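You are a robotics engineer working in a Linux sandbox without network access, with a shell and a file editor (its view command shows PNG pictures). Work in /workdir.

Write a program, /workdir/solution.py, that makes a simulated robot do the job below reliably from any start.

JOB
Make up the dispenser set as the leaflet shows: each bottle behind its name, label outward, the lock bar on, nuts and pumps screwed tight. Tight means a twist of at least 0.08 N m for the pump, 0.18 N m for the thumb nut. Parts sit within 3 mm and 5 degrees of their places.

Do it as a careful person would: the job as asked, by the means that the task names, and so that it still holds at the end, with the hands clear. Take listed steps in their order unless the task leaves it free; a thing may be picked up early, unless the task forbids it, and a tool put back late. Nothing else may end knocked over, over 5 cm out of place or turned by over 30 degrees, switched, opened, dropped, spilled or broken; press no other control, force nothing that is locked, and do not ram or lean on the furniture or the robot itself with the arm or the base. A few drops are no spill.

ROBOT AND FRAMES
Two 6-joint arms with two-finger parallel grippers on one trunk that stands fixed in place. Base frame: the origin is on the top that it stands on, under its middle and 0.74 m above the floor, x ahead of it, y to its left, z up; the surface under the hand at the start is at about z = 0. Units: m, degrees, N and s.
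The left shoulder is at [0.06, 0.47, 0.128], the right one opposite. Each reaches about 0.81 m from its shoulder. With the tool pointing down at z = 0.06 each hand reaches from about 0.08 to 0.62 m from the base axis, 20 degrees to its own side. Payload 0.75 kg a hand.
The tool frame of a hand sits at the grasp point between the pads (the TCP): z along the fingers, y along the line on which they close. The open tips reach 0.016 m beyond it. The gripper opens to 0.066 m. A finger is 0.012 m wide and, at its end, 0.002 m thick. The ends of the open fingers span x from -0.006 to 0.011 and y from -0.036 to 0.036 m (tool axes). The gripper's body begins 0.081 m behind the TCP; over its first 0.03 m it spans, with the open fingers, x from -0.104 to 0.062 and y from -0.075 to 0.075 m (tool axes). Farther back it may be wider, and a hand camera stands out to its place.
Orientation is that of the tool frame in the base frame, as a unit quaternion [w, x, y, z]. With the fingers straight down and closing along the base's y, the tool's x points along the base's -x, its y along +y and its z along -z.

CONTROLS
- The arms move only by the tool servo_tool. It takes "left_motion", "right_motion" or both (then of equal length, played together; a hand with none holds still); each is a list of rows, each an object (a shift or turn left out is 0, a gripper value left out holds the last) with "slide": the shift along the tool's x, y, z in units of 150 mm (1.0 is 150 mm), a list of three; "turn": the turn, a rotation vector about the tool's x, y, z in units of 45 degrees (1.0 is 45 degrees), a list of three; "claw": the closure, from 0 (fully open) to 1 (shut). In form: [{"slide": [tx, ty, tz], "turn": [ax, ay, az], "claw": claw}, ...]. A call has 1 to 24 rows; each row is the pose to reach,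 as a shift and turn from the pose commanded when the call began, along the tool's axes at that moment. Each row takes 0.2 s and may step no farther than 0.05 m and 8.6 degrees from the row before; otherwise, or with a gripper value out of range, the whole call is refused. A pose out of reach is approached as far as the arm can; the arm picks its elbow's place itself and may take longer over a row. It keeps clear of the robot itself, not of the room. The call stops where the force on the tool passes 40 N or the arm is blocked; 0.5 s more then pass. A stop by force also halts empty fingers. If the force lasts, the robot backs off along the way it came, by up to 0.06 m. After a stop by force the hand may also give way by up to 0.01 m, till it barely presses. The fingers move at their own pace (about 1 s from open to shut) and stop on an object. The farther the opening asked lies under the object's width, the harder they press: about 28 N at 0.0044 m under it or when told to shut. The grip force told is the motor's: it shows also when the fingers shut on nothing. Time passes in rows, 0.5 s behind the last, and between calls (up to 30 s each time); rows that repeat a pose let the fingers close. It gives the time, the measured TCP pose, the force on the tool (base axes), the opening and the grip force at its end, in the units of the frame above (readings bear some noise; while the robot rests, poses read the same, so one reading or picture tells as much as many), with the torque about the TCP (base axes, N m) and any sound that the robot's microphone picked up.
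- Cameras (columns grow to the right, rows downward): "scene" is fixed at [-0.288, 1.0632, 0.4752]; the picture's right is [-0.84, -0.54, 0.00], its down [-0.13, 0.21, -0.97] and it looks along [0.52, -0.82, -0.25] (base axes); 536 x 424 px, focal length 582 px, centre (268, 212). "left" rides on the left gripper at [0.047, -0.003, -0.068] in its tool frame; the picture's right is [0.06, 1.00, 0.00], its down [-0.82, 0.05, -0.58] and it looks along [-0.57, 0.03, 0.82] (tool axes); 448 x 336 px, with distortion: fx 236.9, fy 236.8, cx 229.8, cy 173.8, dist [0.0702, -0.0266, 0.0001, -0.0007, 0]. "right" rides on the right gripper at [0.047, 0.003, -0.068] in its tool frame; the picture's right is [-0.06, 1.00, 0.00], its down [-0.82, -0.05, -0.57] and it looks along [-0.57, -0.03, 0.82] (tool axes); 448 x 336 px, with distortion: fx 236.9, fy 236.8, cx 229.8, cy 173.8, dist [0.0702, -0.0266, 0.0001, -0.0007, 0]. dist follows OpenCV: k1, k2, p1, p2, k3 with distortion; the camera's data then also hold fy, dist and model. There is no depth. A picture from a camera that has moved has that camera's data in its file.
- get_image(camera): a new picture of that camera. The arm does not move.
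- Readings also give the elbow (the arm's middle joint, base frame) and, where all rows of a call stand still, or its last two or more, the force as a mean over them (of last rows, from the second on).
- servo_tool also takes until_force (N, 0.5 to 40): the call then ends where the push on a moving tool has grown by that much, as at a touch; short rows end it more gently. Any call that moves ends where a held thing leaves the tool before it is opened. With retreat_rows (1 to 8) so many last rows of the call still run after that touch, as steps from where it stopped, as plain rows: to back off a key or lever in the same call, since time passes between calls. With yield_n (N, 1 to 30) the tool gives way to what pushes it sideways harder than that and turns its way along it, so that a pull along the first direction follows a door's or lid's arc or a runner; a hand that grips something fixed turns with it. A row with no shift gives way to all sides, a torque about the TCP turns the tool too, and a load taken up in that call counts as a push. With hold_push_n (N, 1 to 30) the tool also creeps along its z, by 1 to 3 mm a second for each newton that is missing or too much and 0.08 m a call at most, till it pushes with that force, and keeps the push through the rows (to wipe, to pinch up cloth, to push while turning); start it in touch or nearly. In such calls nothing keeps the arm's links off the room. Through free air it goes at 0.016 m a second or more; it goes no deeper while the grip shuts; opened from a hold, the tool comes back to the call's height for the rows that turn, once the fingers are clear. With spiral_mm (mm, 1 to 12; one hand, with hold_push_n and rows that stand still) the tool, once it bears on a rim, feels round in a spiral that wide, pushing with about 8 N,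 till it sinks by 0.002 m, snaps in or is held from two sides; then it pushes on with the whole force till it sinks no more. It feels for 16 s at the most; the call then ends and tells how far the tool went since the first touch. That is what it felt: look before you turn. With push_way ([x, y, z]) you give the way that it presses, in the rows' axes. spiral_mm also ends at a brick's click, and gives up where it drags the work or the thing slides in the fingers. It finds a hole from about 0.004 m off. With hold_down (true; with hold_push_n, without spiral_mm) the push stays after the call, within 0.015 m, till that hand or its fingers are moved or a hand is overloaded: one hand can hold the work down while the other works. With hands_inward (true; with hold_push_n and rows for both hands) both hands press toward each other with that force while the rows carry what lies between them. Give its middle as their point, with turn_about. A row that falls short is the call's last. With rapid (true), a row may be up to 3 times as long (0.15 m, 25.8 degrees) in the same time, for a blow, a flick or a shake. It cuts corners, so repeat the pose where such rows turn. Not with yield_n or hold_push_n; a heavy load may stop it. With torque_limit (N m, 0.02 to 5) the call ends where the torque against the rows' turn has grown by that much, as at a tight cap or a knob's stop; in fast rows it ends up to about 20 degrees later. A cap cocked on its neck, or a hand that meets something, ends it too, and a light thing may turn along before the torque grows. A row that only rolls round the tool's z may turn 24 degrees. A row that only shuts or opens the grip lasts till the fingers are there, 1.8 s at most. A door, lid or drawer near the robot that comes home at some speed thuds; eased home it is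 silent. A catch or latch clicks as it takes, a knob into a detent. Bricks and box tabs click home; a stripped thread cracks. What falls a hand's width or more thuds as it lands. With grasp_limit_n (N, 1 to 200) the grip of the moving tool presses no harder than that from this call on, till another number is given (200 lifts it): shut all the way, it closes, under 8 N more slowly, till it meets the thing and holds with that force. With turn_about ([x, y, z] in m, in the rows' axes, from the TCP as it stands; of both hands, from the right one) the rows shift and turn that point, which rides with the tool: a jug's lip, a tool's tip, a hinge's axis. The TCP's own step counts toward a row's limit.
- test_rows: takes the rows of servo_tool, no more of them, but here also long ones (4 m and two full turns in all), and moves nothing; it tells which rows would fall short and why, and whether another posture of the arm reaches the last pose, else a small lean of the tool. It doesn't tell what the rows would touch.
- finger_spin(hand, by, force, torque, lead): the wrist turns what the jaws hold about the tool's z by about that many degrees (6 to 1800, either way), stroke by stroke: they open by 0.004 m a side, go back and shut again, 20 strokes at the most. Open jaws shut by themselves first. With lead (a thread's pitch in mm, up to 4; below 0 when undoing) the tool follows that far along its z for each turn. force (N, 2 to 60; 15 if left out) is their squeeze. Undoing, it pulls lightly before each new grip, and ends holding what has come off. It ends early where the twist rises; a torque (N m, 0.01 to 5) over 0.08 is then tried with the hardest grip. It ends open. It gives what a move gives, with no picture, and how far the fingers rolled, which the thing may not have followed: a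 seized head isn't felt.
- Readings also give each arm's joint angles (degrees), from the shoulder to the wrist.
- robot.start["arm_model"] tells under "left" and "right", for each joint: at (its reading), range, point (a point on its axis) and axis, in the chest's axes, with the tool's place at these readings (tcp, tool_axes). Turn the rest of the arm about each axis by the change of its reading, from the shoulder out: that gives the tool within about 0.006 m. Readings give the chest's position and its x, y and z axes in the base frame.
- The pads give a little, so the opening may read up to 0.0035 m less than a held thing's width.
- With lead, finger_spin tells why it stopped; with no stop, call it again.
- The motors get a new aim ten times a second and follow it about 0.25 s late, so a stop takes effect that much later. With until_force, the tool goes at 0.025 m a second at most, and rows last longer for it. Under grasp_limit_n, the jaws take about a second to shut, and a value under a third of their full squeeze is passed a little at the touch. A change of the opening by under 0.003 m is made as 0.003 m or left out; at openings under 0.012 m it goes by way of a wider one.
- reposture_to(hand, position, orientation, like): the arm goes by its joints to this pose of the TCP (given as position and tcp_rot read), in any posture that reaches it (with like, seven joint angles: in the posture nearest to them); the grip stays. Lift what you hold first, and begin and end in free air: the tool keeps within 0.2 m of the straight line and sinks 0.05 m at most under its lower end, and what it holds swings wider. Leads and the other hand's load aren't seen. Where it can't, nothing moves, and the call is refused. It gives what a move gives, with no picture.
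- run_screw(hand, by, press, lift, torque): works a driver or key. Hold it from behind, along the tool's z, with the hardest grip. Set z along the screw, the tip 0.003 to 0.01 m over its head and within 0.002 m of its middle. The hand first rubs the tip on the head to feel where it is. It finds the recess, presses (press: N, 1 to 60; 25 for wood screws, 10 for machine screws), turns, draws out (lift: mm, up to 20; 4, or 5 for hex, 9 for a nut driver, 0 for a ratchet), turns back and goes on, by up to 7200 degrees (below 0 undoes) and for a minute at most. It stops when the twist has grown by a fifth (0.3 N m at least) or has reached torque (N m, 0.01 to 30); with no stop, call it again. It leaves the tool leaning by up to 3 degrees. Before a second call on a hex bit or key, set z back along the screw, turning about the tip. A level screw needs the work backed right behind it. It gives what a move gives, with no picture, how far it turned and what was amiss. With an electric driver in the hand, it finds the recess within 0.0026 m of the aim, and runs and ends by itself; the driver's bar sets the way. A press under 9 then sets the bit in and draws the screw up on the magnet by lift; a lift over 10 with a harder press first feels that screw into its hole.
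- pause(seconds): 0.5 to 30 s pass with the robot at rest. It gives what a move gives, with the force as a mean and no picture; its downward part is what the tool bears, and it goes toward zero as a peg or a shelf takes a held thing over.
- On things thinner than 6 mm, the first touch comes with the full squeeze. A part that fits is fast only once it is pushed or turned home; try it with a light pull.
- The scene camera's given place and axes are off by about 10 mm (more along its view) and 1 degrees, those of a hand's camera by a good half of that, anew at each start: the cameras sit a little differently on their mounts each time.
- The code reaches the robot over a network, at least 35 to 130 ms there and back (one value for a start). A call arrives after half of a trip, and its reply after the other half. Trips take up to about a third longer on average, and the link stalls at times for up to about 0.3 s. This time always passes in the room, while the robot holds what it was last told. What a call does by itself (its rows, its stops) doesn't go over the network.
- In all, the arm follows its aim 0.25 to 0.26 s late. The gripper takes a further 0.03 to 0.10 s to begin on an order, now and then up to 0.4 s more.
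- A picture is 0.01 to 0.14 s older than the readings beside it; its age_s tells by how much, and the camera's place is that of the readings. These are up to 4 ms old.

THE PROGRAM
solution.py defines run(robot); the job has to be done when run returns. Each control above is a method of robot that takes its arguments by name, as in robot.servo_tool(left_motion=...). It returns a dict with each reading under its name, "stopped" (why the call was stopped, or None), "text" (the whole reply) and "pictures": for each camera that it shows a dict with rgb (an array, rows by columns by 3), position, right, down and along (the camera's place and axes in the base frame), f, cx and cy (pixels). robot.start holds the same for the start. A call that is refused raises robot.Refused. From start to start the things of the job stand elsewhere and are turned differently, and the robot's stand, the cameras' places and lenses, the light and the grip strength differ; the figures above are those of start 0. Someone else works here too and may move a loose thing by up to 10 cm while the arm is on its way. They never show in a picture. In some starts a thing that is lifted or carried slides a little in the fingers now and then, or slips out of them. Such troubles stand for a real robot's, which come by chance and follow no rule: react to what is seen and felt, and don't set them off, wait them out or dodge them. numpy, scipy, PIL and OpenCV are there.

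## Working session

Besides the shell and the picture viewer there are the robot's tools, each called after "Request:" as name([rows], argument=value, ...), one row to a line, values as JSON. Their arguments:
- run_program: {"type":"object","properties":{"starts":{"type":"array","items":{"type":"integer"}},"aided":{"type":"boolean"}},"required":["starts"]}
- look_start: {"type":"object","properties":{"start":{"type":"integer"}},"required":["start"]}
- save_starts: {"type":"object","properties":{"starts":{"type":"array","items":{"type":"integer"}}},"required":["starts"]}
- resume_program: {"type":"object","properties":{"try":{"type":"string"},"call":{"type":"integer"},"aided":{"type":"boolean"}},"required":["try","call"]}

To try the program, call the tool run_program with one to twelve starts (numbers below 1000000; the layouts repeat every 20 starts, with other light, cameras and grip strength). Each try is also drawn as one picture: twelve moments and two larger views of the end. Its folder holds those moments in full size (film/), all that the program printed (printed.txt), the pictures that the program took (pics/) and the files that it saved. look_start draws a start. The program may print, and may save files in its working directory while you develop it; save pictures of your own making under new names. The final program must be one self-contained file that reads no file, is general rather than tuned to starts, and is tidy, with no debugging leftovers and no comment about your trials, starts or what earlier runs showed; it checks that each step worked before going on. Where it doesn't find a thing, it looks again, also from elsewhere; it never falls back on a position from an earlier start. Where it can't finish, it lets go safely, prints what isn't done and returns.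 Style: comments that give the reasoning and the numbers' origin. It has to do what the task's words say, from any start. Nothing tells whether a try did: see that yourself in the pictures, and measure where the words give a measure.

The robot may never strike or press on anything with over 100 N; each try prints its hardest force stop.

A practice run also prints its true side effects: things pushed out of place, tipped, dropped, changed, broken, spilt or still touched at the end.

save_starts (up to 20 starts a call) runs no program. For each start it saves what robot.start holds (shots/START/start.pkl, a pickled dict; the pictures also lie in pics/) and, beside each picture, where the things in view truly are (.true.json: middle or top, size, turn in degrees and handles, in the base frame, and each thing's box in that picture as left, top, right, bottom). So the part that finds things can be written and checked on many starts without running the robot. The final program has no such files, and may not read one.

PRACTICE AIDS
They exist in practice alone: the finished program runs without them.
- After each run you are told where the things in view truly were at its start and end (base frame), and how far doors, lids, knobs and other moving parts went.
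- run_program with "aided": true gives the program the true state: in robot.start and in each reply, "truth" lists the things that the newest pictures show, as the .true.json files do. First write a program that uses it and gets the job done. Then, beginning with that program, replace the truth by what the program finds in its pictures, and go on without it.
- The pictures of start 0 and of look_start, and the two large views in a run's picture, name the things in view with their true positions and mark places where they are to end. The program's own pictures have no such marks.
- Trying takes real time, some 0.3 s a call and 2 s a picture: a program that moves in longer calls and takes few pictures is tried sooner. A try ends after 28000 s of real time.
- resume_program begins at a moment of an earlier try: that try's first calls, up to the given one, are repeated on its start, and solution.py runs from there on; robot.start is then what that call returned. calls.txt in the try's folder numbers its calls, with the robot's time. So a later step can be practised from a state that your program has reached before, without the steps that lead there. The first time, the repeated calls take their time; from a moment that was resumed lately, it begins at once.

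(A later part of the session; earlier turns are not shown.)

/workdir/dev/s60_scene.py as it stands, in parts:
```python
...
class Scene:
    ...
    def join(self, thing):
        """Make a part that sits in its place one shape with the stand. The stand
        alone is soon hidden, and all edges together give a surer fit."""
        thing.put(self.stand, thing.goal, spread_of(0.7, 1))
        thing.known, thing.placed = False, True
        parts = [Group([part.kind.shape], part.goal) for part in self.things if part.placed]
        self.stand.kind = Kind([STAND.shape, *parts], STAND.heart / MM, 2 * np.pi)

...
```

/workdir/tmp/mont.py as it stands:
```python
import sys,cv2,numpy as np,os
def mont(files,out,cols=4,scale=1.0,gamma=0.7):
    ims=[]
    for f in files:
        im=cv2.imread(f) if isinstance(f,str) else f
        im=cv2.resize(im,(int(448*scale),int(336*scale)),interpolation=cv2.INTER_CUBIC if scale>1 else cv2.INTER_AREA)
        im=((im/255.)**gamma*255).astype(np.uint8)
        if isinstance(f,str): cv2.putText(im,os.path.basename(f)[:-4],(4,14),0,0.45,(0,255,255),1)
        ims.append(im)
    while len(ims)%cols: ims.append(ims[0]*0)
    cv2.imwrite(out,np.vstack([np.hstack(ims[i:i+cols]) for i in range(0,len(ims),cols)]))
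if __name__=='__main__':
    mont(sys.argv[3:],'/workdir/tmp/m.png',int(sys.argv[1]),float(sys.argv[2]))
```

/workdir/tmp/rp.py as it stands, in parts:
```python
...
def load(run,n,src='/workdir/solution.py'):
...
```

```bash
cd /workdir/runs/072_start253/pics && python3 /workdir/tmp/mont.py 3 1.25 157_right.png 158_left.png 175_right.png 228_right.png 277_right.png 279_right.png; cd /workdir; python3 - <<'E'
import glob,json,os,re
calls={int(l.split()[0]):float(l.split()[1]) for l in open('runs/072_start257/calls.txt')}
o=[]
for f in sorted(glob.glob('runs/072_start257/pics/*.json'),key=lambda f:int(os.path.basename(f).split('_')[0])):
    n=int(os.path.basename(f).split('_')[0])
    if 95<n<300:
        j=json.load(open(f)); o.append('%s %s %s'%(os.path.basename(f)[:-5],calls.get(n-1),[round(x*1000) for x in j['position']]))
print('\n'.join(o))
E
```

```text
096_right 153.1 [267, -233, 281]
099_left 156.5 [149, 32, 177]
100_right 158.4 [267, -234, 280]
104_right 162.1 [267, -234, 280]
105_left 163.1 [149, 32, 234]
109_right 167.4 [183, -117, 287]
112_left 179.6 [390, 268, 327]
115_left 182.5 [458, 229, 326]
117_left 183.4 [369, 342, 285]
119_left 185.4 [476, 383, 236]
122_left 189.0 [476, 384, 190]
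131_left 197.9 [478, 386, 199]
136_left 205.6 [182, -10, 237]
137_right 206.4 [268, -233, 281]
139_left 208.4 [182, -8, 211]
140_right 209.4 [268, -233, 280]
144_left 214.5 [179, -9, 198]
145_right 219.7 [267, -233, 280]
148_left 222.5 [181, -8, 205]
149_right 222.6 [267, -233, 279]
154_left 228.6 [180, -10, 200]
155_right 228.6 [267, -233, 279]
158_left 231.1 [176, -11, 198]
159_right 231.8 [267, -233, 279]
161_left 233.9 [194, -8, 214]
162_right 236.4 [267, -233, 279]
168_left 241.0 [189, -8, 203]
169_right 243.2 [267, -233, 278]
172_left 249.3 [187, -6, 203]
173_right 249.4 [267, -233, 278]
175_left 251.7 [187, -6, 214]
176_right 251.8 [267, -233, 278]
182_left 259.5 [186, -8, 203]
183_right 259.6 [266, -233, 278]
185_left 262.1 [191, -8, 210]
186_right 262.1 [266, -233, 278]
190_left 266.0 [189, -9, 201]
191_right 267.0 [266, -233, 278]
194_left 270.6 [187, -8, 211]
195_right 275.9 [266, -233, 278]
198_left 278.5 [184, -10, 201]
199_right 278.5 [266, -233, 278]
201_left 280.6 [182, -11, 200]
202_right 281.6 [266, -233, 278]
205_left 284.6 [184, -10, 215]
206_right 285.5 [266, -233, 278]
212_left 291.1 [190, -10, 201]
213_right 293.9 [266, -233, 278]
215_left 294.9 [188, -9, 208]
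216_right 300.2 [266, -233, 278]
223_left 312.1 [183, -10, 200]
224_right 312.1 [266, -233, 278]
226_left 319.6 [181, -9, 200]
227_right 319.6 [266, -233, 278]
229_left 323.3 [183, -8, 214]
230_right 324.1 [266, -233, 278]
236_left 338.2 [189, -8, 203]
237_right 344.6 [266, -233, 278]
239_left 349.6 [182, -10, 203]
240_right 349.6 [266, -233, 278]
245_left 359.7 [180, -12, 199]
246_right 360.7 [266, -233, 278]
249_left 364.3 [178, -11, 198]
250_right 366.1 [266, -233, 278]
257_right 381.4 [168, -178, 333]
260_left 383.5 [476, 384, 198]
268_left 392.0 [338, 378, 258]
270_left 394.5 [406, 256, 241]
272_left 397.6 [422, 434, 242]
275_left 402.1 [367, 343, 279]
277_left 403.7 [522, 340, 236]
279_left 408.7 [519, 342, 196]
286_left 414.1 [520, 342, 201]
291_left 421.1 [213, 43, 239]
292_right 421.2 [270, -234, 281]
294_left 428.9 [215, 43, 215]
295_right 432.7 [270, -234, 280]
```

View /workdir/tmp/m.png

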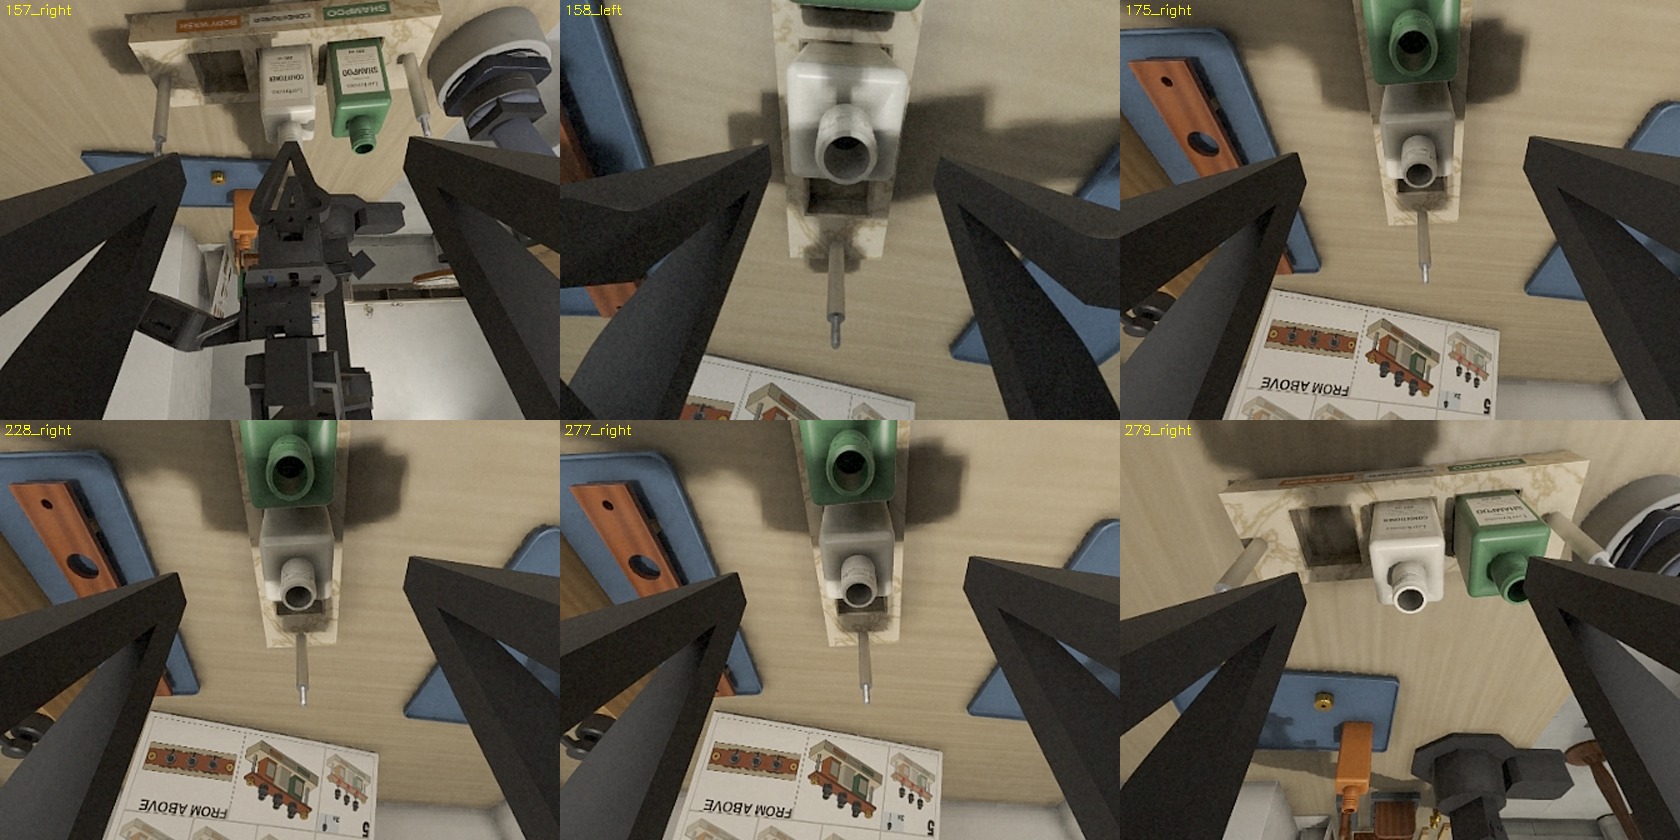

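```bash
cd /workdir; python3 - <<'E'
import glob,json,os,re
calls={int(l.split()[0]):float(l.split()[1]) for l in open('runs/072_start253/calls.txt')}
o=[]
for f in sorted(glob.glob('runs/072_start253/pics/*.json'),key=lambda f:int(os.path.basename(f).split('_')[0])):
    n=int(os.path.basename(f).split('_')[0])
    if 300<n:
        j=json.load(open(f)); o.append('%s %.0f %s'%(os.path.basename(f)[:-5].replace('_left','L').replace('_right','R'),calls.get(n-1),','.join(str(round(x*1000)) for x in j['position'])))
print(' | '.join(o))
E
cd runs/072_start253/film; python3 /workdir/tmp/mont.py 3 1.2 05_447s.png 06_618s.png 07_805s.png 08_997s.png 09_1238s.png 10_1525s.png
```

```text
Traceback (most recent call last):
  File "<stdin>", line 7, in <module>
TypeError: must be real number, not NoneType
```

View /workdir/tmp/m.png

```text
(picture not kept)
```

```bash
cd /workdir; cat dev/s90_nuts.py
```

```text
# ---------------------------------------------------------------- nuts and pumps

class Thread:
    """How a part screws on (mm). It rests at rim over its place when it misses the
    thread's end, and at start when it has dropped onto the thread."""

    def __init__(self, lead, start, rim, tight):
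        self.lead, self.start, self.rim = mm(lead, start, rim)
        self.tight = tight                          # N m, as the task asks
        self.turn = 2 * np.pi * start / lead        # from start to tight


THREADS = {NUT: Thread(lead=1, start=6, rim=12, tight=0.18),
           PUMP: Thread(lead=4, start=8, rim=NECK_RIM / MM, tight=0.08)}
PUMP_SEAT = 120.5 * MM  # the collar's foot when it is tight, over the stand's foot
PUMP_TOP = 39.5 * MM    # the head's top, over the collar's foot
# Grips on the roll's axis. A nut carried by its upper 8 mm stays upright when it is
# pushed from below; turning is done with the tips 5 mm over the part's foot.
CARRY_GRIP = mm(0, 0, 26)
TURN_GRIP = mm(0, 0, 21)
TWIST_NOISE = 0.06      # N m; three times the scatter of the torque readings
SLIDING = 0.145         # N m; about what a weak grip passes on while its pads slide


class ScrewWork(BarWork):
    """Putting nuts and pumps on their threads, and screwing them tight."""

    def hang_on(self, arm):
        """Drop the held part onto its thread, and let go. There is under 1 mm of play, less
        than the arm can aim, so the part is set on the rim and feels its way round."""
        thing, thread = arm.held, THREADS[arm.held.kind]
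        for _ in range(4):
            arm.go(self.hand_for(arm, thing.goal, thread.rim + 20 * MM), pace=0.005)
            arm.settle(self.hand_for(arm, thing.goal, thread.rim + 20 * MM), 3 * MM, height=4 * MM)
            self.measure(arm)
            arm.settle(self.hand_for(arm, thing.goal, thread.rim + 8 * MM), 1 * MM, [thing.at[:3, 3]], 5)
            arm.go(self.hand_for(arm, thing.goal, thread.rim), pace=0.002)
            if length(self.measure(arm)[0, :2]) < 3.5 * MM:
                # A harder push than 2 N would tip the part between the fingertips.
                arm.call("servo_tool", **{arm.side + "_motion": [{}] * 4}, hold_push_n=2, spiral_mm=3)
                self.measure(arm)       # a part that has tipped takes two looks to follow
                off = self.measure(arm)[0]
                dropped = off[2] < (thread.start + thread.rim) / 2
                if dropped and length(off[:2]) < 4.5 * MM and tilt_of(thing.pose) < 12 * DEG:
                    arm.relax()
                    arm.set_fingers(thing.kind.opening)
                    arm.held, thing.turned = None, 0.0
                    return self.on_thread(thing, yaw_of(thing.pose))
            arm.relax()
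            arm.go(shifted(arm.pose, 0.025 * UP), pace=0.003)
            self.measure(arm)
            if tilt_of(DOWN @ thing.at) > 6 * DEG:
                break
        raise Trouble(f"the {thing.name} does not go onto its thread")

    def on_thread(self, thing, yaw):
        """Note the part as upright, with this yaw, and as high as its turns put it."""
        thread = THREADS[thing.kind]
        to_go = thread.start * max(0, 1 - thing.turned / thread.turn)
        height = (self.stand.pose @ thing.goal)[2, 3] + to_go
        at = inverse(self.stand.pose) @ upright(*thing.pose[:2, 3], height, yaw)
        thing.put(self.stand, at, spread_of(1, (0.5, 0.5, 3)))

    def rise_over(self, arm, pump):
        """Lift the open fingers clear of the nozzle, which they would turn back with them."""
        T = arm.eased(raised(arm.pose, pump.pose[2, 3] + PUMP_TOP + 0.03))     # the tips 0.014 m over it
        arm.go(T, pace=0.012)
        arm.settle(T, 8 * MM, height=5 * MM)

    def turn_back(self, arm, thing, low):
        """Turn the open hand back about the part, as far as the angle low allows."""
        if thing.kind is NUT:
            return arm.roll(low - arm.rolled)
        # The nozzle has to lie between the fingers, one way or the other.
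        heading = heading_of(-arm.pose[:3, 0])
        turn = low + (arm.rolled + heading - heading_of(thing.pose[:3, 1]) - low) % np.pi - arm.rolled
        self.rise_over(arm, thing)
        arm.roll(turn)
        arm.go(hand_pose(thing.pose[:3, 3] + TURN_GRIP + 5 * MM * UP, heading - turn), pace=0.008)

    def centre_on(self, arm, thing, point=(0, 0, 0)):
        """Centre this point of the hand on the part by eye, and shut the fingers."""
        thing.loosen(spread_of((2, 2, 1), 0))   # what counts here is its place from the hand
        self.track(arm.view(), thing, 0.4)
        T = hand_pose(thing.pose[:3, 3] + TURN_GRIP, heading_of(-arm.pose[:3, 0])) @ pose(-np.array(point))
        arm.settle(T, 1.2 * MM, tries=5, height=2 * MM)
        arm.slacken()
        self.grasp(arm, thing)

    def turn_on(self, arm, thing, angle, pace, **options):
        """Turn the gripped part. The hand goes down with the thread, or it would draw a bottle up.
        Tells the twist beyond the joint's friction at the end, and whether the turn was stopped."""
        before = arm.rolled
        reply = arm.roll(angle, pace, THREADS[thing.kind].lead * angle / (2 * np.pi), **options)
        thing.turned += arm.rolled - before
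        self.on_thread(thing, yaw_of(thing.pose) - (arm.rolled - before))
        note("stroke", by=(arm.rolled - before) / DEG, total=thing.turned / DEG, torque=reply[arm.side + "_wrist_torque"][2], opening=arm.opening)  #DEV
        return reply[arm.side + "_wrist_torque"][2] - np.median(arm.idle), reply["stopped"]

    def stroke(self, arm, thing, high):
        """Turn up to the angle high, and tell whether the twist rose on the way. A stop comes
        a row or two late, so the last 60 degrees go slowly."""
        thread = THREADS[thing.kind]
        while high - arm.rolled > 15 * DEG:
            fast = thread.turn - 60 * DEG - thing.turned
            angle, pace = (fast, 12 * DEG) if fast > 15 * DEG else (65 * DEG, 3 * DEG)
            angle = min(angle, high - arm.rolled)
            twist, stopped = self.turn_on(arm, thing, angle, pace, torque_limit=0.07)
            if stopped or twist > TWIST_NOISE:
                return True
            arm.idle.append(twist + np.median(arm.idle))
        return False

    def tighten(self, arm, thing):
        """Turn on in steps of 3 degrees, and tell the highest twist. It goes on to twice what
        is asked, or till the pads have slid for 9 degrees: sliding, they roll off the part."""
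        tight, twists = THREADS[thing.kind].tight, [0.0]
        self.centre_on(arm, thing, PADS)
        while len(twists) < 12 and max(twists) < 2 * tight and sum(np.array(twists) > SLIDING) < 4:
            twists.append(self.turn_on(arm, thing, 3 * DEG, 3 * DEG)[0])
        note("tighten", twists=np.array(twists), friction=float(np.median(arm.idle)))  #DEV
        arm.set_fingers(thing.kind.opening)
        return max(twists)

    def screw(self, arm, thing):
        """Run the part down its thread stroke by stroke, and tighten it."""
        thread, peaks = THREADS[thing.kind], []
        low, high = arm.roll_range()
        high -= 35 * DEG        # kept in hand for tightening
        note("range", low=low / DEG, high=high / DEG)  #DEV
        for _ in range(40):
            if thing.turned > 1.5 * thread.turn or len(peaks) == 6:
                break
            self.turn_back(arm, thing, low)
            self.centre_on(arm, thing)
            risen = self.stroke(arm, thing, high)
            self.stand.loosen(NUDGE)
            if risen and thing.turned < 0.75 * thread.turn:     # too soon: it may have jammed askew
                self.turn_on(arm, thing, max(low - arm.rolled, -thing.turned - 45 * DEG), 12 * DEG)
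                thing.turned, risen = max(0, thing.turned), False
                peaks.append(0)
            arm.set_fingers(thing.kind.opening)
            if risen:
                peaks.append(self.tighten(arm, thing))
                # A twist that is only just enough has to be read in three grips.
                if peaks[-1] > thread.tight + TWIST_NOISE or sum(np.array(peaks) > thread.tight) == 3:
                    note("screwed", total=thing.turned / DEG)  #DEV
                    thing.goal = upright(*thing.goal[:3, 3], yaw_of(thing.at))
                    self.join(thing)
                    return self.withdraw(arm)
        if not 0 < thing.turned <= 1.5 * thread.turn:       # it is not on its thread
            thing.turned = None
        raise Trouble(f"the {thing.name} does not get tight")

    def return_to(self, thing):
        """Come back to a part that is already on its thread, with the hand that is nearer to it."""
        arm = min(self.arms, key=lambda arm: arm.overreach(hand_pose(thing.pose[:3, 3] + TURN_GRIP, 0)))
        heading = self.outward(arm, thing.middle)
        if thing.kind is PUMP:
            heading += wrap(heading_of(thing.pose[:3, 1]) - heading, np.pi)
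        T = hand_pose(thing.pose[:3, 3] + TURN_GRIP, heading)
        self.travel(arm, arm.eased(raised(T, self.ceiling(arm))), thing.kind.opening)
        view = arm.view()
        if not self.track_stand(view, GLIMPSE) or not self.track(view, thing, 0.4):
            if thing.turned < np.pi:        # so far it could still come off
                thing.turned = None
            raise Trouble(f"the {thing.name} is no longer where it was seen")
        arm.go(hand_pose(thing.pose[:3, 3] + TURN_GRIP + 5 * MM * UP, heading), pace=0.008)
        return arm

    def set_nut(self, nut, end):
        """Screw a nut onto the stud at this end, or go on with one that is already on it."""
        arm = self.left
        if nut.turned is None:
            nut.goal = pose((end, 0, BAR_SEAT + BAR_THICKNESS))
            self.locate(arm, nut, self.nuts)
            outward = self.outward(arm, nut.middle) - yaw_of(nut.pose)
            grips = [hand_pose(CARRY_GRIP, outward + turn) for turn in sorted(wrap(HEADINGS), key=abs)]
            self.take(nut, [arm], grips)
            # It is put on with the camera looking across the stand, which then shows on both sides.
            across = wrap(yaw_of(self.stand.pose), np.pi) - 90 * DEG - yaw_of(self.stand.pose)
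            nut.goal = upright(*nut.goal[:3, 3], across - heading_of(-nut.at[0, :3]))
            self.travel(arm, self.hand_for(arm, nut.goal, 0.04))
            self.measure(arm)
            self.hang_on(arm)
        else:
            arm = self.return_to(nut)
        self.screw(arm, nut)

    def find_nozzle(self, view, pump):
        """Turn the pump's frame to where the picture shows all three edges of its nozzle.
        Those score over 0.8; the nozzle's shadow, or its mirror image in the bar, under 0.7."""
        def clearness(at):
            edges = [view.visible_edges(edge, at, 1.5)[1:] for edge in NOZZLE]
            if any(len(pixels) < 3 for pixels, _, _ in edges):
                return 0.0
            return np.prod([view.steps(*edge, 2)[1].max(1).mean() for edge in edges])

        turns, now = np.arange(0, 360, 4) * DEG, pump.seen_from(view.arm.camera)
        scores = np.array([clearness(now @ upright(0, 0, 0, turn)) for turn in turns])
        best = turns[scores.argmax()]
        rival = scores[np.abs(wrap(turns - best)) > 20 * DEG].max()
        note("nozzle", turn=best / DEG, best=float(scores.max()), other=float(rival))  #DEV
        if scores.max() < max(0.75, 1.15 * rival):
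            return False
        pump.turn(best)
        pump.loosen(spread_of(0, (0, 0, 4)))
        return True

    def aim_nozzle(self, pump):
        """Look straight down on a standing pump, which shows where its nozzle points."""
        for heading in (0, 90, -60):
            view = self.peer(carry(pump.pose, mm(0, 0, 30)), heading * DEG, 0.14, -10 * DEG)
            if view is None:
                continue
            if pump.turned is not None:
                self.track_stand(view, GLIMPSE)
                self.on_thread(pump, yaw_of(pump.pose))
            pump.loosen(spread_of((3, 3, 4), (0.5, 0.5, 3)))
            if self.track(view, pump, 0.4) and self.find_nozzle(view, pump):
                self.track(view, pump)
                return
        raise Trouble("it cannot be seen where a pump's nozzle points")

    def feed_tube(self, arm, goal):
        """Lower the held pump's tube through the neck, whose bore leaves it 5 mm of play."""
        pump = arm.held

        def at(height):     # of the collar over the neck
            return self.hand_for(arm, goal, NECK_RIM + height, (0, 0, -min(height, TUBE)))

        self.travel(arm, at(TUBE + 0.02))
        if tilt_of(DOWN @ pump.at) > 10 * DEG:      # the collar may then hide the tube from this hand
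            self.watch(arm)
        for _ in range(4):
            self.measure(arm)
            arm.settle(at(TUBE + 0.011), 1.5 * MM, [carry(pump.at, (0, 0, -TUBE))])
            self.measure(arm)
            off = carry(pump.seen_from(self.stand), (0, 0, -TUBE)) - goal[:3, 3]
            if length(off[:2]) < 2.5 * MM:
                return arm.go(at(TUBE), at(0.06), at(0.04), pace=0.005)
        raise Trouble("the pump's tube cannot be brought over the neck")

    def set_down(self, arm, at):
        """A pump cannot stand on the top, but it can be left in its bottle's neck."""
        pump = arm.held
        if pump.kind is not PUMP or length(at[:3, 3] - carry(self.stand.pose, pump.goal[:3, 3])) > 0.05:
            return super().set_down(arm, at)
        goal = upright(*pump.goal[:3, 3], yaw_of(at) - yaw_of(self.stand.pose))
        self.feed_tube(arm, goal)
        self.measure(arm)
        arm.go(self.hand_for(arm, goal, NECK_RIM), pace=0.004)
        if (np.abs(self.measure(arm)[0]) > mm(8, 8, 22)).any():
            raise Trouble("the pump's tube has missed the neck")
        self.open_hand(arm, None, PUMP.opening)

    def set_pump(self, pump, bottle):
        """Screw a pump onto this bottle, or go on with one that is already on it."""
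        arm = self.right
        if pump.turned is None:
            # Its thread has two whole turns, so put on facing front it ends about as in the leaflet.
            pump.goal = pose((bottle.goal[0, 3], 0, PUMP_SEAT))
            self.locate(arm, pump, [self.rack, *self.pumps])
            if tilt_of(pump.pose) < 20 * DEG:
                self.aim_nozzle(pump)
            in_neck = (np.abs(self.astray(pump)[0]) < mm(10, 10, 25)).all()
            grips = [hand_pose(TURN_GRIP, h * DEG) for h in (90, -90)]
            grips.sort(key=lambda grip: (self.stand.pose @ pump.goal @ grip)[1, 0])
            for yaw in (0, 20, -20):    # the wrist's roll may end just short of facing front
                pump.goal = upright(*pump.goal[:3, 3], yaw * DEG)
                if any(self.serves(arm, pump, grip) for grip in grips):
                    break
            self.take(pump, [arm], grips, 0.02 if in_neck else TUBE + 0.01, [self.stand.pose @ pump.goal])
            if not in_neck:
                self.feed_tube(arm, pump.goal)
            self.hang_on(arm)
        else:
            self.aim_nozzle(pump)
            arm = self.return_to(pump)
        self.screw(arm, pump)
```

```bash
cd /workdir; cat > tmp/pl.py <<'E'
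import glob,json,os,sys
d='runs/'+sys.argv[1]; a,b=int(sys.argv[2]),int(sys.argv[3])
calls={int(l.split()[0]):float(l.split()[1]) for l in open(d+'/calls.txt')}
o=[]
for f in sorted(glob.glob(d+'/pics/*.json'),key=lambda f:int(os.path.basename(f).split('_')[0])):
    n=int(os.path.basename(f).split('_')[0])
    if a<=n<=b:
        j=json.load(open(f)); o.append('%s %.0f %s'%(os.path.basename(f)[:-5].replace('_left','L').replace('_right','R'),calls.get(n-1,-1),','.join(str(round(x*1000)) for x in j['position'])))
print(' | '.join(o))
E
python3 tmp/pl.py 072_start253 670 1100
```

```text
679R 1229 186,-45,212 | 689R 1240 186,-46,211 | 695R 1251 154,-57,205 | 705R 1266 260,-226,321 | 707R 1270 341,-269,252 | 709R 1272 315,-276,255 | 711R 1274 313,-276,209 | 718R 1286 313,-275,269 | 720R 1290 225,-46,312 | 725R 1295 223,-44,310 | 728R 1298 223,-44,238 | 733R 1310 223,-46,223 | 735R 1312 220,-49,210 | 736R 1314 220,-48,210 | 745R 1328 220,-46,226 | 755R 1342 248,-38,217 | 766R 1360 246,-37,216 | 779R 1377 248,-38,214 | 794R 1413 247,-37,212 | 800R 1438 219,-45,206 | 812R 1472 182,-220,325 | 814R 1473 258,-282,254 | 816R 1477 230,-289,257 | 818R 1480 230,-290,210 | 823R 1485 231,-288,268 | 825R 1486 284,-49,305 | 832R 1497 283,-43,306 | 837R 1511 289,-30,238 | 844R 1535 290,-32,220 | 846R 1538 288,-38,212 | 847R 1547 288,-38,212 | 850R 1554 288,-38,241 | 853R 1556 292,-35,240 | 858R 1562 293,-35,218 | 860R 1564 290,-39,210 | 861R 1564 290,-39,210 | 864R 1568 289,-39,237 | 869R 1574 294,-36,239 | 872R 1582 295,-35,214 | 874R 1589 295,-41,209 | 875R 1590 295,-41,209 | 878R 1596 296,-41,213 | 886R 1613 297,-36,222 | 897L 1653 161,177,336 | 899L 1655 324,86,304 | 901L 1657 256,124,253 | 905R 1661 241,-40,324 | 908L 1663 359,103,326 | 910L 1667 332,-19,281 | 913R 1670 326,-45,254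 | 915R 1672 327,-42,235 | 923R 1699 329,-42,220 | 934L 1730 193,166,334 | 937R 1734 328,-68,314 | 939R 1734 334,-61,303 | 941R 1737 343,-51,253 | 943R 1740 344,-52,212 | 950L 1752 262,122,254 | 953R 1756 245,-40,323 | 956L 1762 364,100,324 | 958L 1763 333,-19,280 | 961R 1766 338,-48,254 | 963R 1773 340,-46,237 | 971R 1784 336,-48,242 | 975R 1793 335,-44,245 | 982R 1804 338,-44,220 | 985R 1809 335,-50,216 | 986R 1812 335,-50,216 | 989R 1816 335,-50,242 | 991R 1820 338,-45,244 | 996R 1825 339,-45,222 | 998R 1827 337,-50,213 | 999R 1828 337,-50,212 | 1007R 1841 337,-48,223 | 1021R -1 353,-40,224 | 1032R -1 352,-43,218 | 1044R -1 354,-44,216 | 1057R -1 352,-42,214 | 1067R -1 333,-45,210
```

```bash
cd /workdir/runs/072_start253/pics && python3 /workdir/tmp/mont.py 5 0.7 823_right.png 837_right.png 844_right.png 846_right.png 847_right.png 850_right.png 860_right.png 864_right.png 874_right.png 878_right.png 886_right.png 897_left.png 899_left.png 905_right.png 910_right.png 915_right.png 923_right.png 934_left.png 941_right.png 943_right.png 950_left.png 963_right.png 971_right.png 999_right.png 1007_right.png
```

```text
[ WARN:0@0.175] global loadsave.cpp:275 findDecoder imread_('910_right.png'): can't open/read file: check file path/integrity
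Traceback (most recent call last):
  File "/workdir/tmp/mont.py", line 13, in <module>
    mont(sys.argv[3:],'/workdir/tmp/m.png',int(sys.argv[1]),float(sys.argv[2]))
    ~~~~^^^^^^^^^^^^^^^^^^^^^^^^^^^^^^^^^^^^^^^^^^^^^^^^^^^^^^^^^^^^^^^^^^^^^^^
  File "/workdir/tmp/mont.py", line 6, in mont
    im=cv2.resize(im,(int(448*scale),int(336*scale)),interpolation=cv2.INTER_CUBIC if scale>1 else cv2.INTER_AREA)
cv2.error: OpenCV(4.12.0) /io/opencv/modules/imgproc/src/resize.cpp:4208: error: (-215:Assertion failed) !ssize.empty() in function 'resize'
```

View /workdir/tmp/m.png

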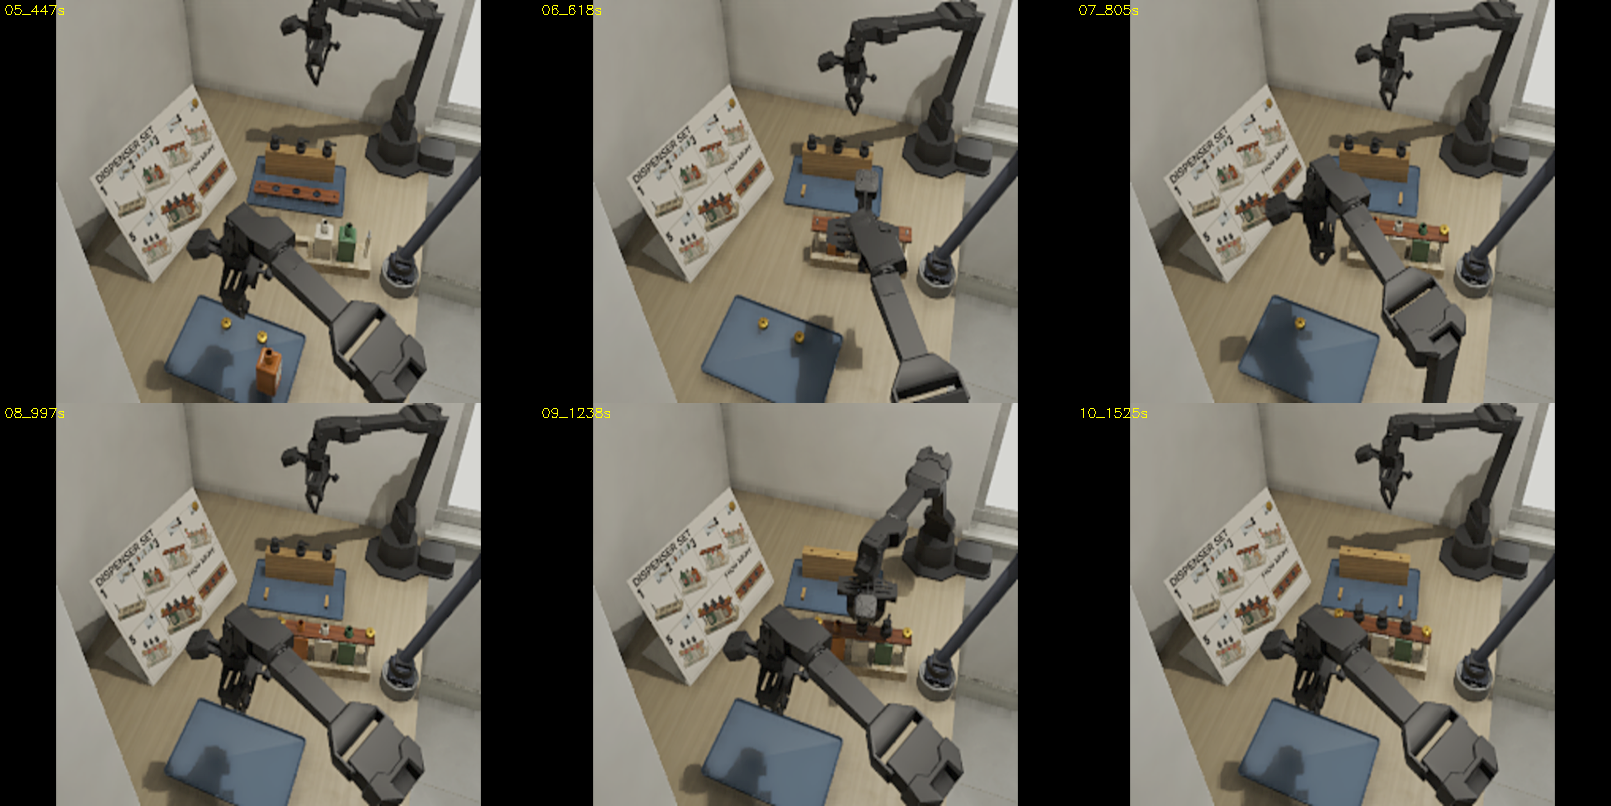

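```bash
cd /workdir; cat > tmp/pm.sh <<'E'
#!/bin/bash
# pm.sh RUN COLS SCALE N...
cd /workdir/runs/$1/pics; c=$2; s=$3; shift 3; f=""
for n in "$@"; do f="$f $(ls $(printf %03d $n)_*.png 2>/dev/null | head -1)"; done
python3 /workdir/tmp/mont.py $c $s $f
E
bash tmp/pm.sh 072_start253 5 0.7 823 837 844 846 847 850 860 864 874 878 886 897 899 905 910 915 923 934 941 943 950 963 971 999 1007
```

```text
(no output)
```

View /workdir/tmp/m.png

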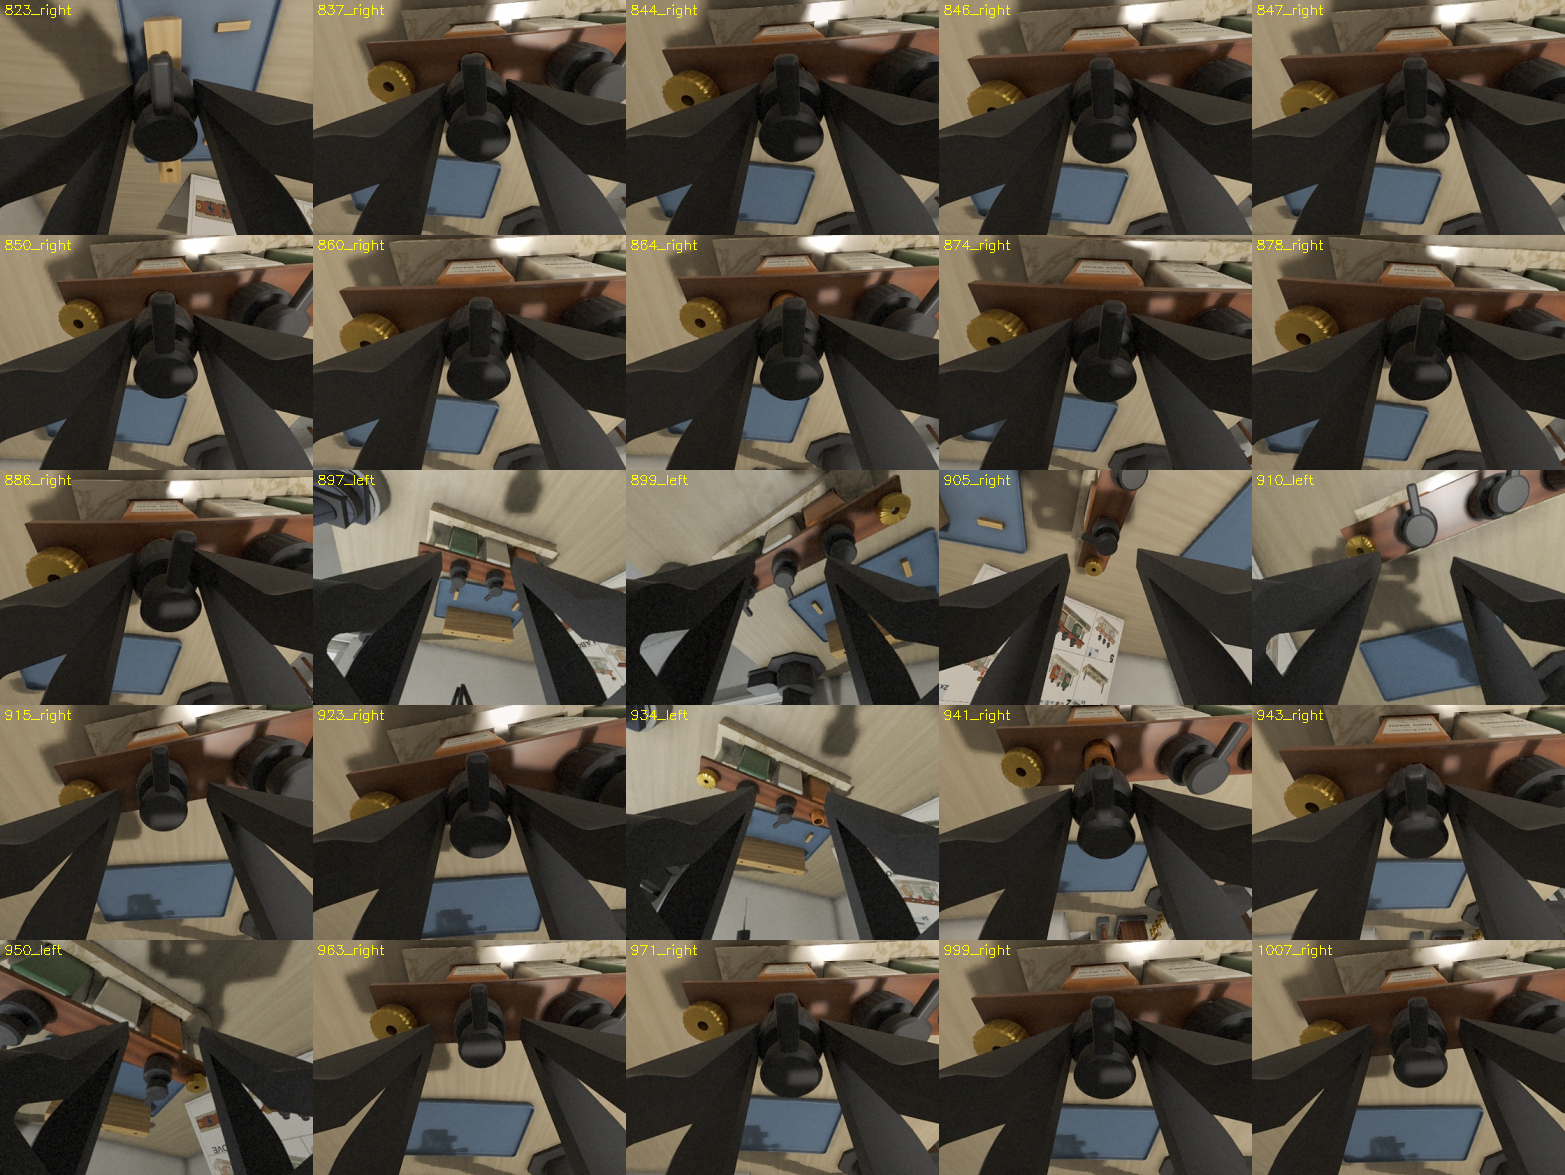

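```bash
cd /workdir; bash tmp/pm.sh 072_start257 4 0.85 131 139 140 144 145 149 155 159 169 173 183 191 199 213 237 250; python3 tmp/pl.py 072_start257 290 900
```

```text
291L 421 213,43,239 | 292R 421 270,-234,281 | 294L 429 215,43,215 | 295R 433 270,-234,280 | 301L 438 216,46,201 | 302R 439 270,-234,280 | 304L 442 215,46,182 | 305R 442 270,-234,279 | 310R 448 270,-234,279 | 311L 449 216,47,234 | 314R 451 248,-105,288 | 317L 457 179,301,330 | 319L 461 165,356,289 | 321L 467 233,350,238 | 323L 475 232,351,193 | 330L 483 233,351,198 | 334L 487 303,-29,236 | 335R 492 269,-234,280 | 337L 496 304,-30,226 | 338R 497 269,-234,279 | 344L 502 303,-30,208 | 345R 503 268,-234,278 | 347L 508 304,-30,193 | 348R 508 268,-234,278 | 352R 516 268,-234,278 | 353L 518 304,-28,240 | 356R 521 313,-92,284 | 358R 525 258,-205,320 | 361R 532 303,-146,314 | 364R 536 399,-198,229 | 366R 537 398,-198,129 | 374R 551 400,-199,134 | 378R 556 240,1,237 | 379L 561 182,234,285 | 381R 563 240,1,228 | 382L 564 181,234,284 | 389R 578 241,1,210 | 390L 578 181,235,284 | 392R 581 241,2,200 | 393L 583 180,235,284 | 395R 585 246,2,227 | 396L 586 180,235,284 | 401R 591 247,4,206 | 402L 592 180,235,283 | 404R 597 248,4,193 | 405L 599 180,235,283 | 407R 601 255,5,218 | 408L 601 180,235,283 | 413R 613 254,6,203 | 414L 613 180,235,283 | 417R 616 253,5,191 | 418L 616 180,235,283 | 420R 618 253,5,186 | 421L 618 180,235,284 | 423R 620 252,5,183 | 424L 621 180,235,284 | 428L 632 180,235,284 | 429R 633 253,4,224 | 433L 645 259,254,324 | 436L 650 281,290,236 | 438L 658 281,291,123 | 446L 678 280,295,127 | 448L 679 93,38,245 | 452L 690 93,35,243 | 456L 695 93,30,228 | 459L 698 92,33,217 | 460L 699 92,33,217 | 466L 713 95,-59,230 | 473L 729 97,-67,222 | 481L 748 96,-65,217 | 487L 754 97,-65,216 | 493L 762 96,-66,216 | 501L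 774 98,-66,214 | 512L 783 95,-64,216 | 519L 792 95,-64,214 | 528L 804 132,20,211 | 551L 827 93,-70,211 | 560L 837 95,-64,215 | 579L 857 99,-62,211 | 589L 869 96,-64,215 | 609L 892 99,-62,214 | 617L 900 95,-64,213 | 639L 924 99,-62,214 | 646L 934 95,-64,217 | 666L 964 98,-61,213 | 675L 970 96,-63,214 | 696L 1013 316,210,330 | 698L 1015 379,278,241 | 700L 1026 379,277,124 | 708L 1043 379,275,125 | 710L 1045 338,68,245 | 715L 1059 336,71,240 | 718L 1062 337,70,226 | 720L 1064 336,70,216 | 721L 1065 336,70,216 | 727L 1082 361,-21,222 | 734L 1103 359,-21,213 | 742L 1110 359,-20,213 | 749L 1119 358,-20,216 | 756L 1129 359,-20,215 | 762L 1137 359,-19,214 | 769L 1143 359,-20,210 | 780L 1158 359,-21,212 | 791L 1169 373,66,204 | 812L 1194 351,-27,210 | 820L 1204 345,-19,209 | 838L 1230 364,-14,210 | 849L 1262 358,-18,211 | 873R 1300 290,-239,322 | 875R 1304 374,-287,253 | 877R 1306 345,-286,234 | 879R 1308 342,-288,212 | 887R 1322 342,-286,270 | 889R 1324 172,-54,314 | 893R 1332 171,-54,310 | 897R 1340 171,-54,240
```

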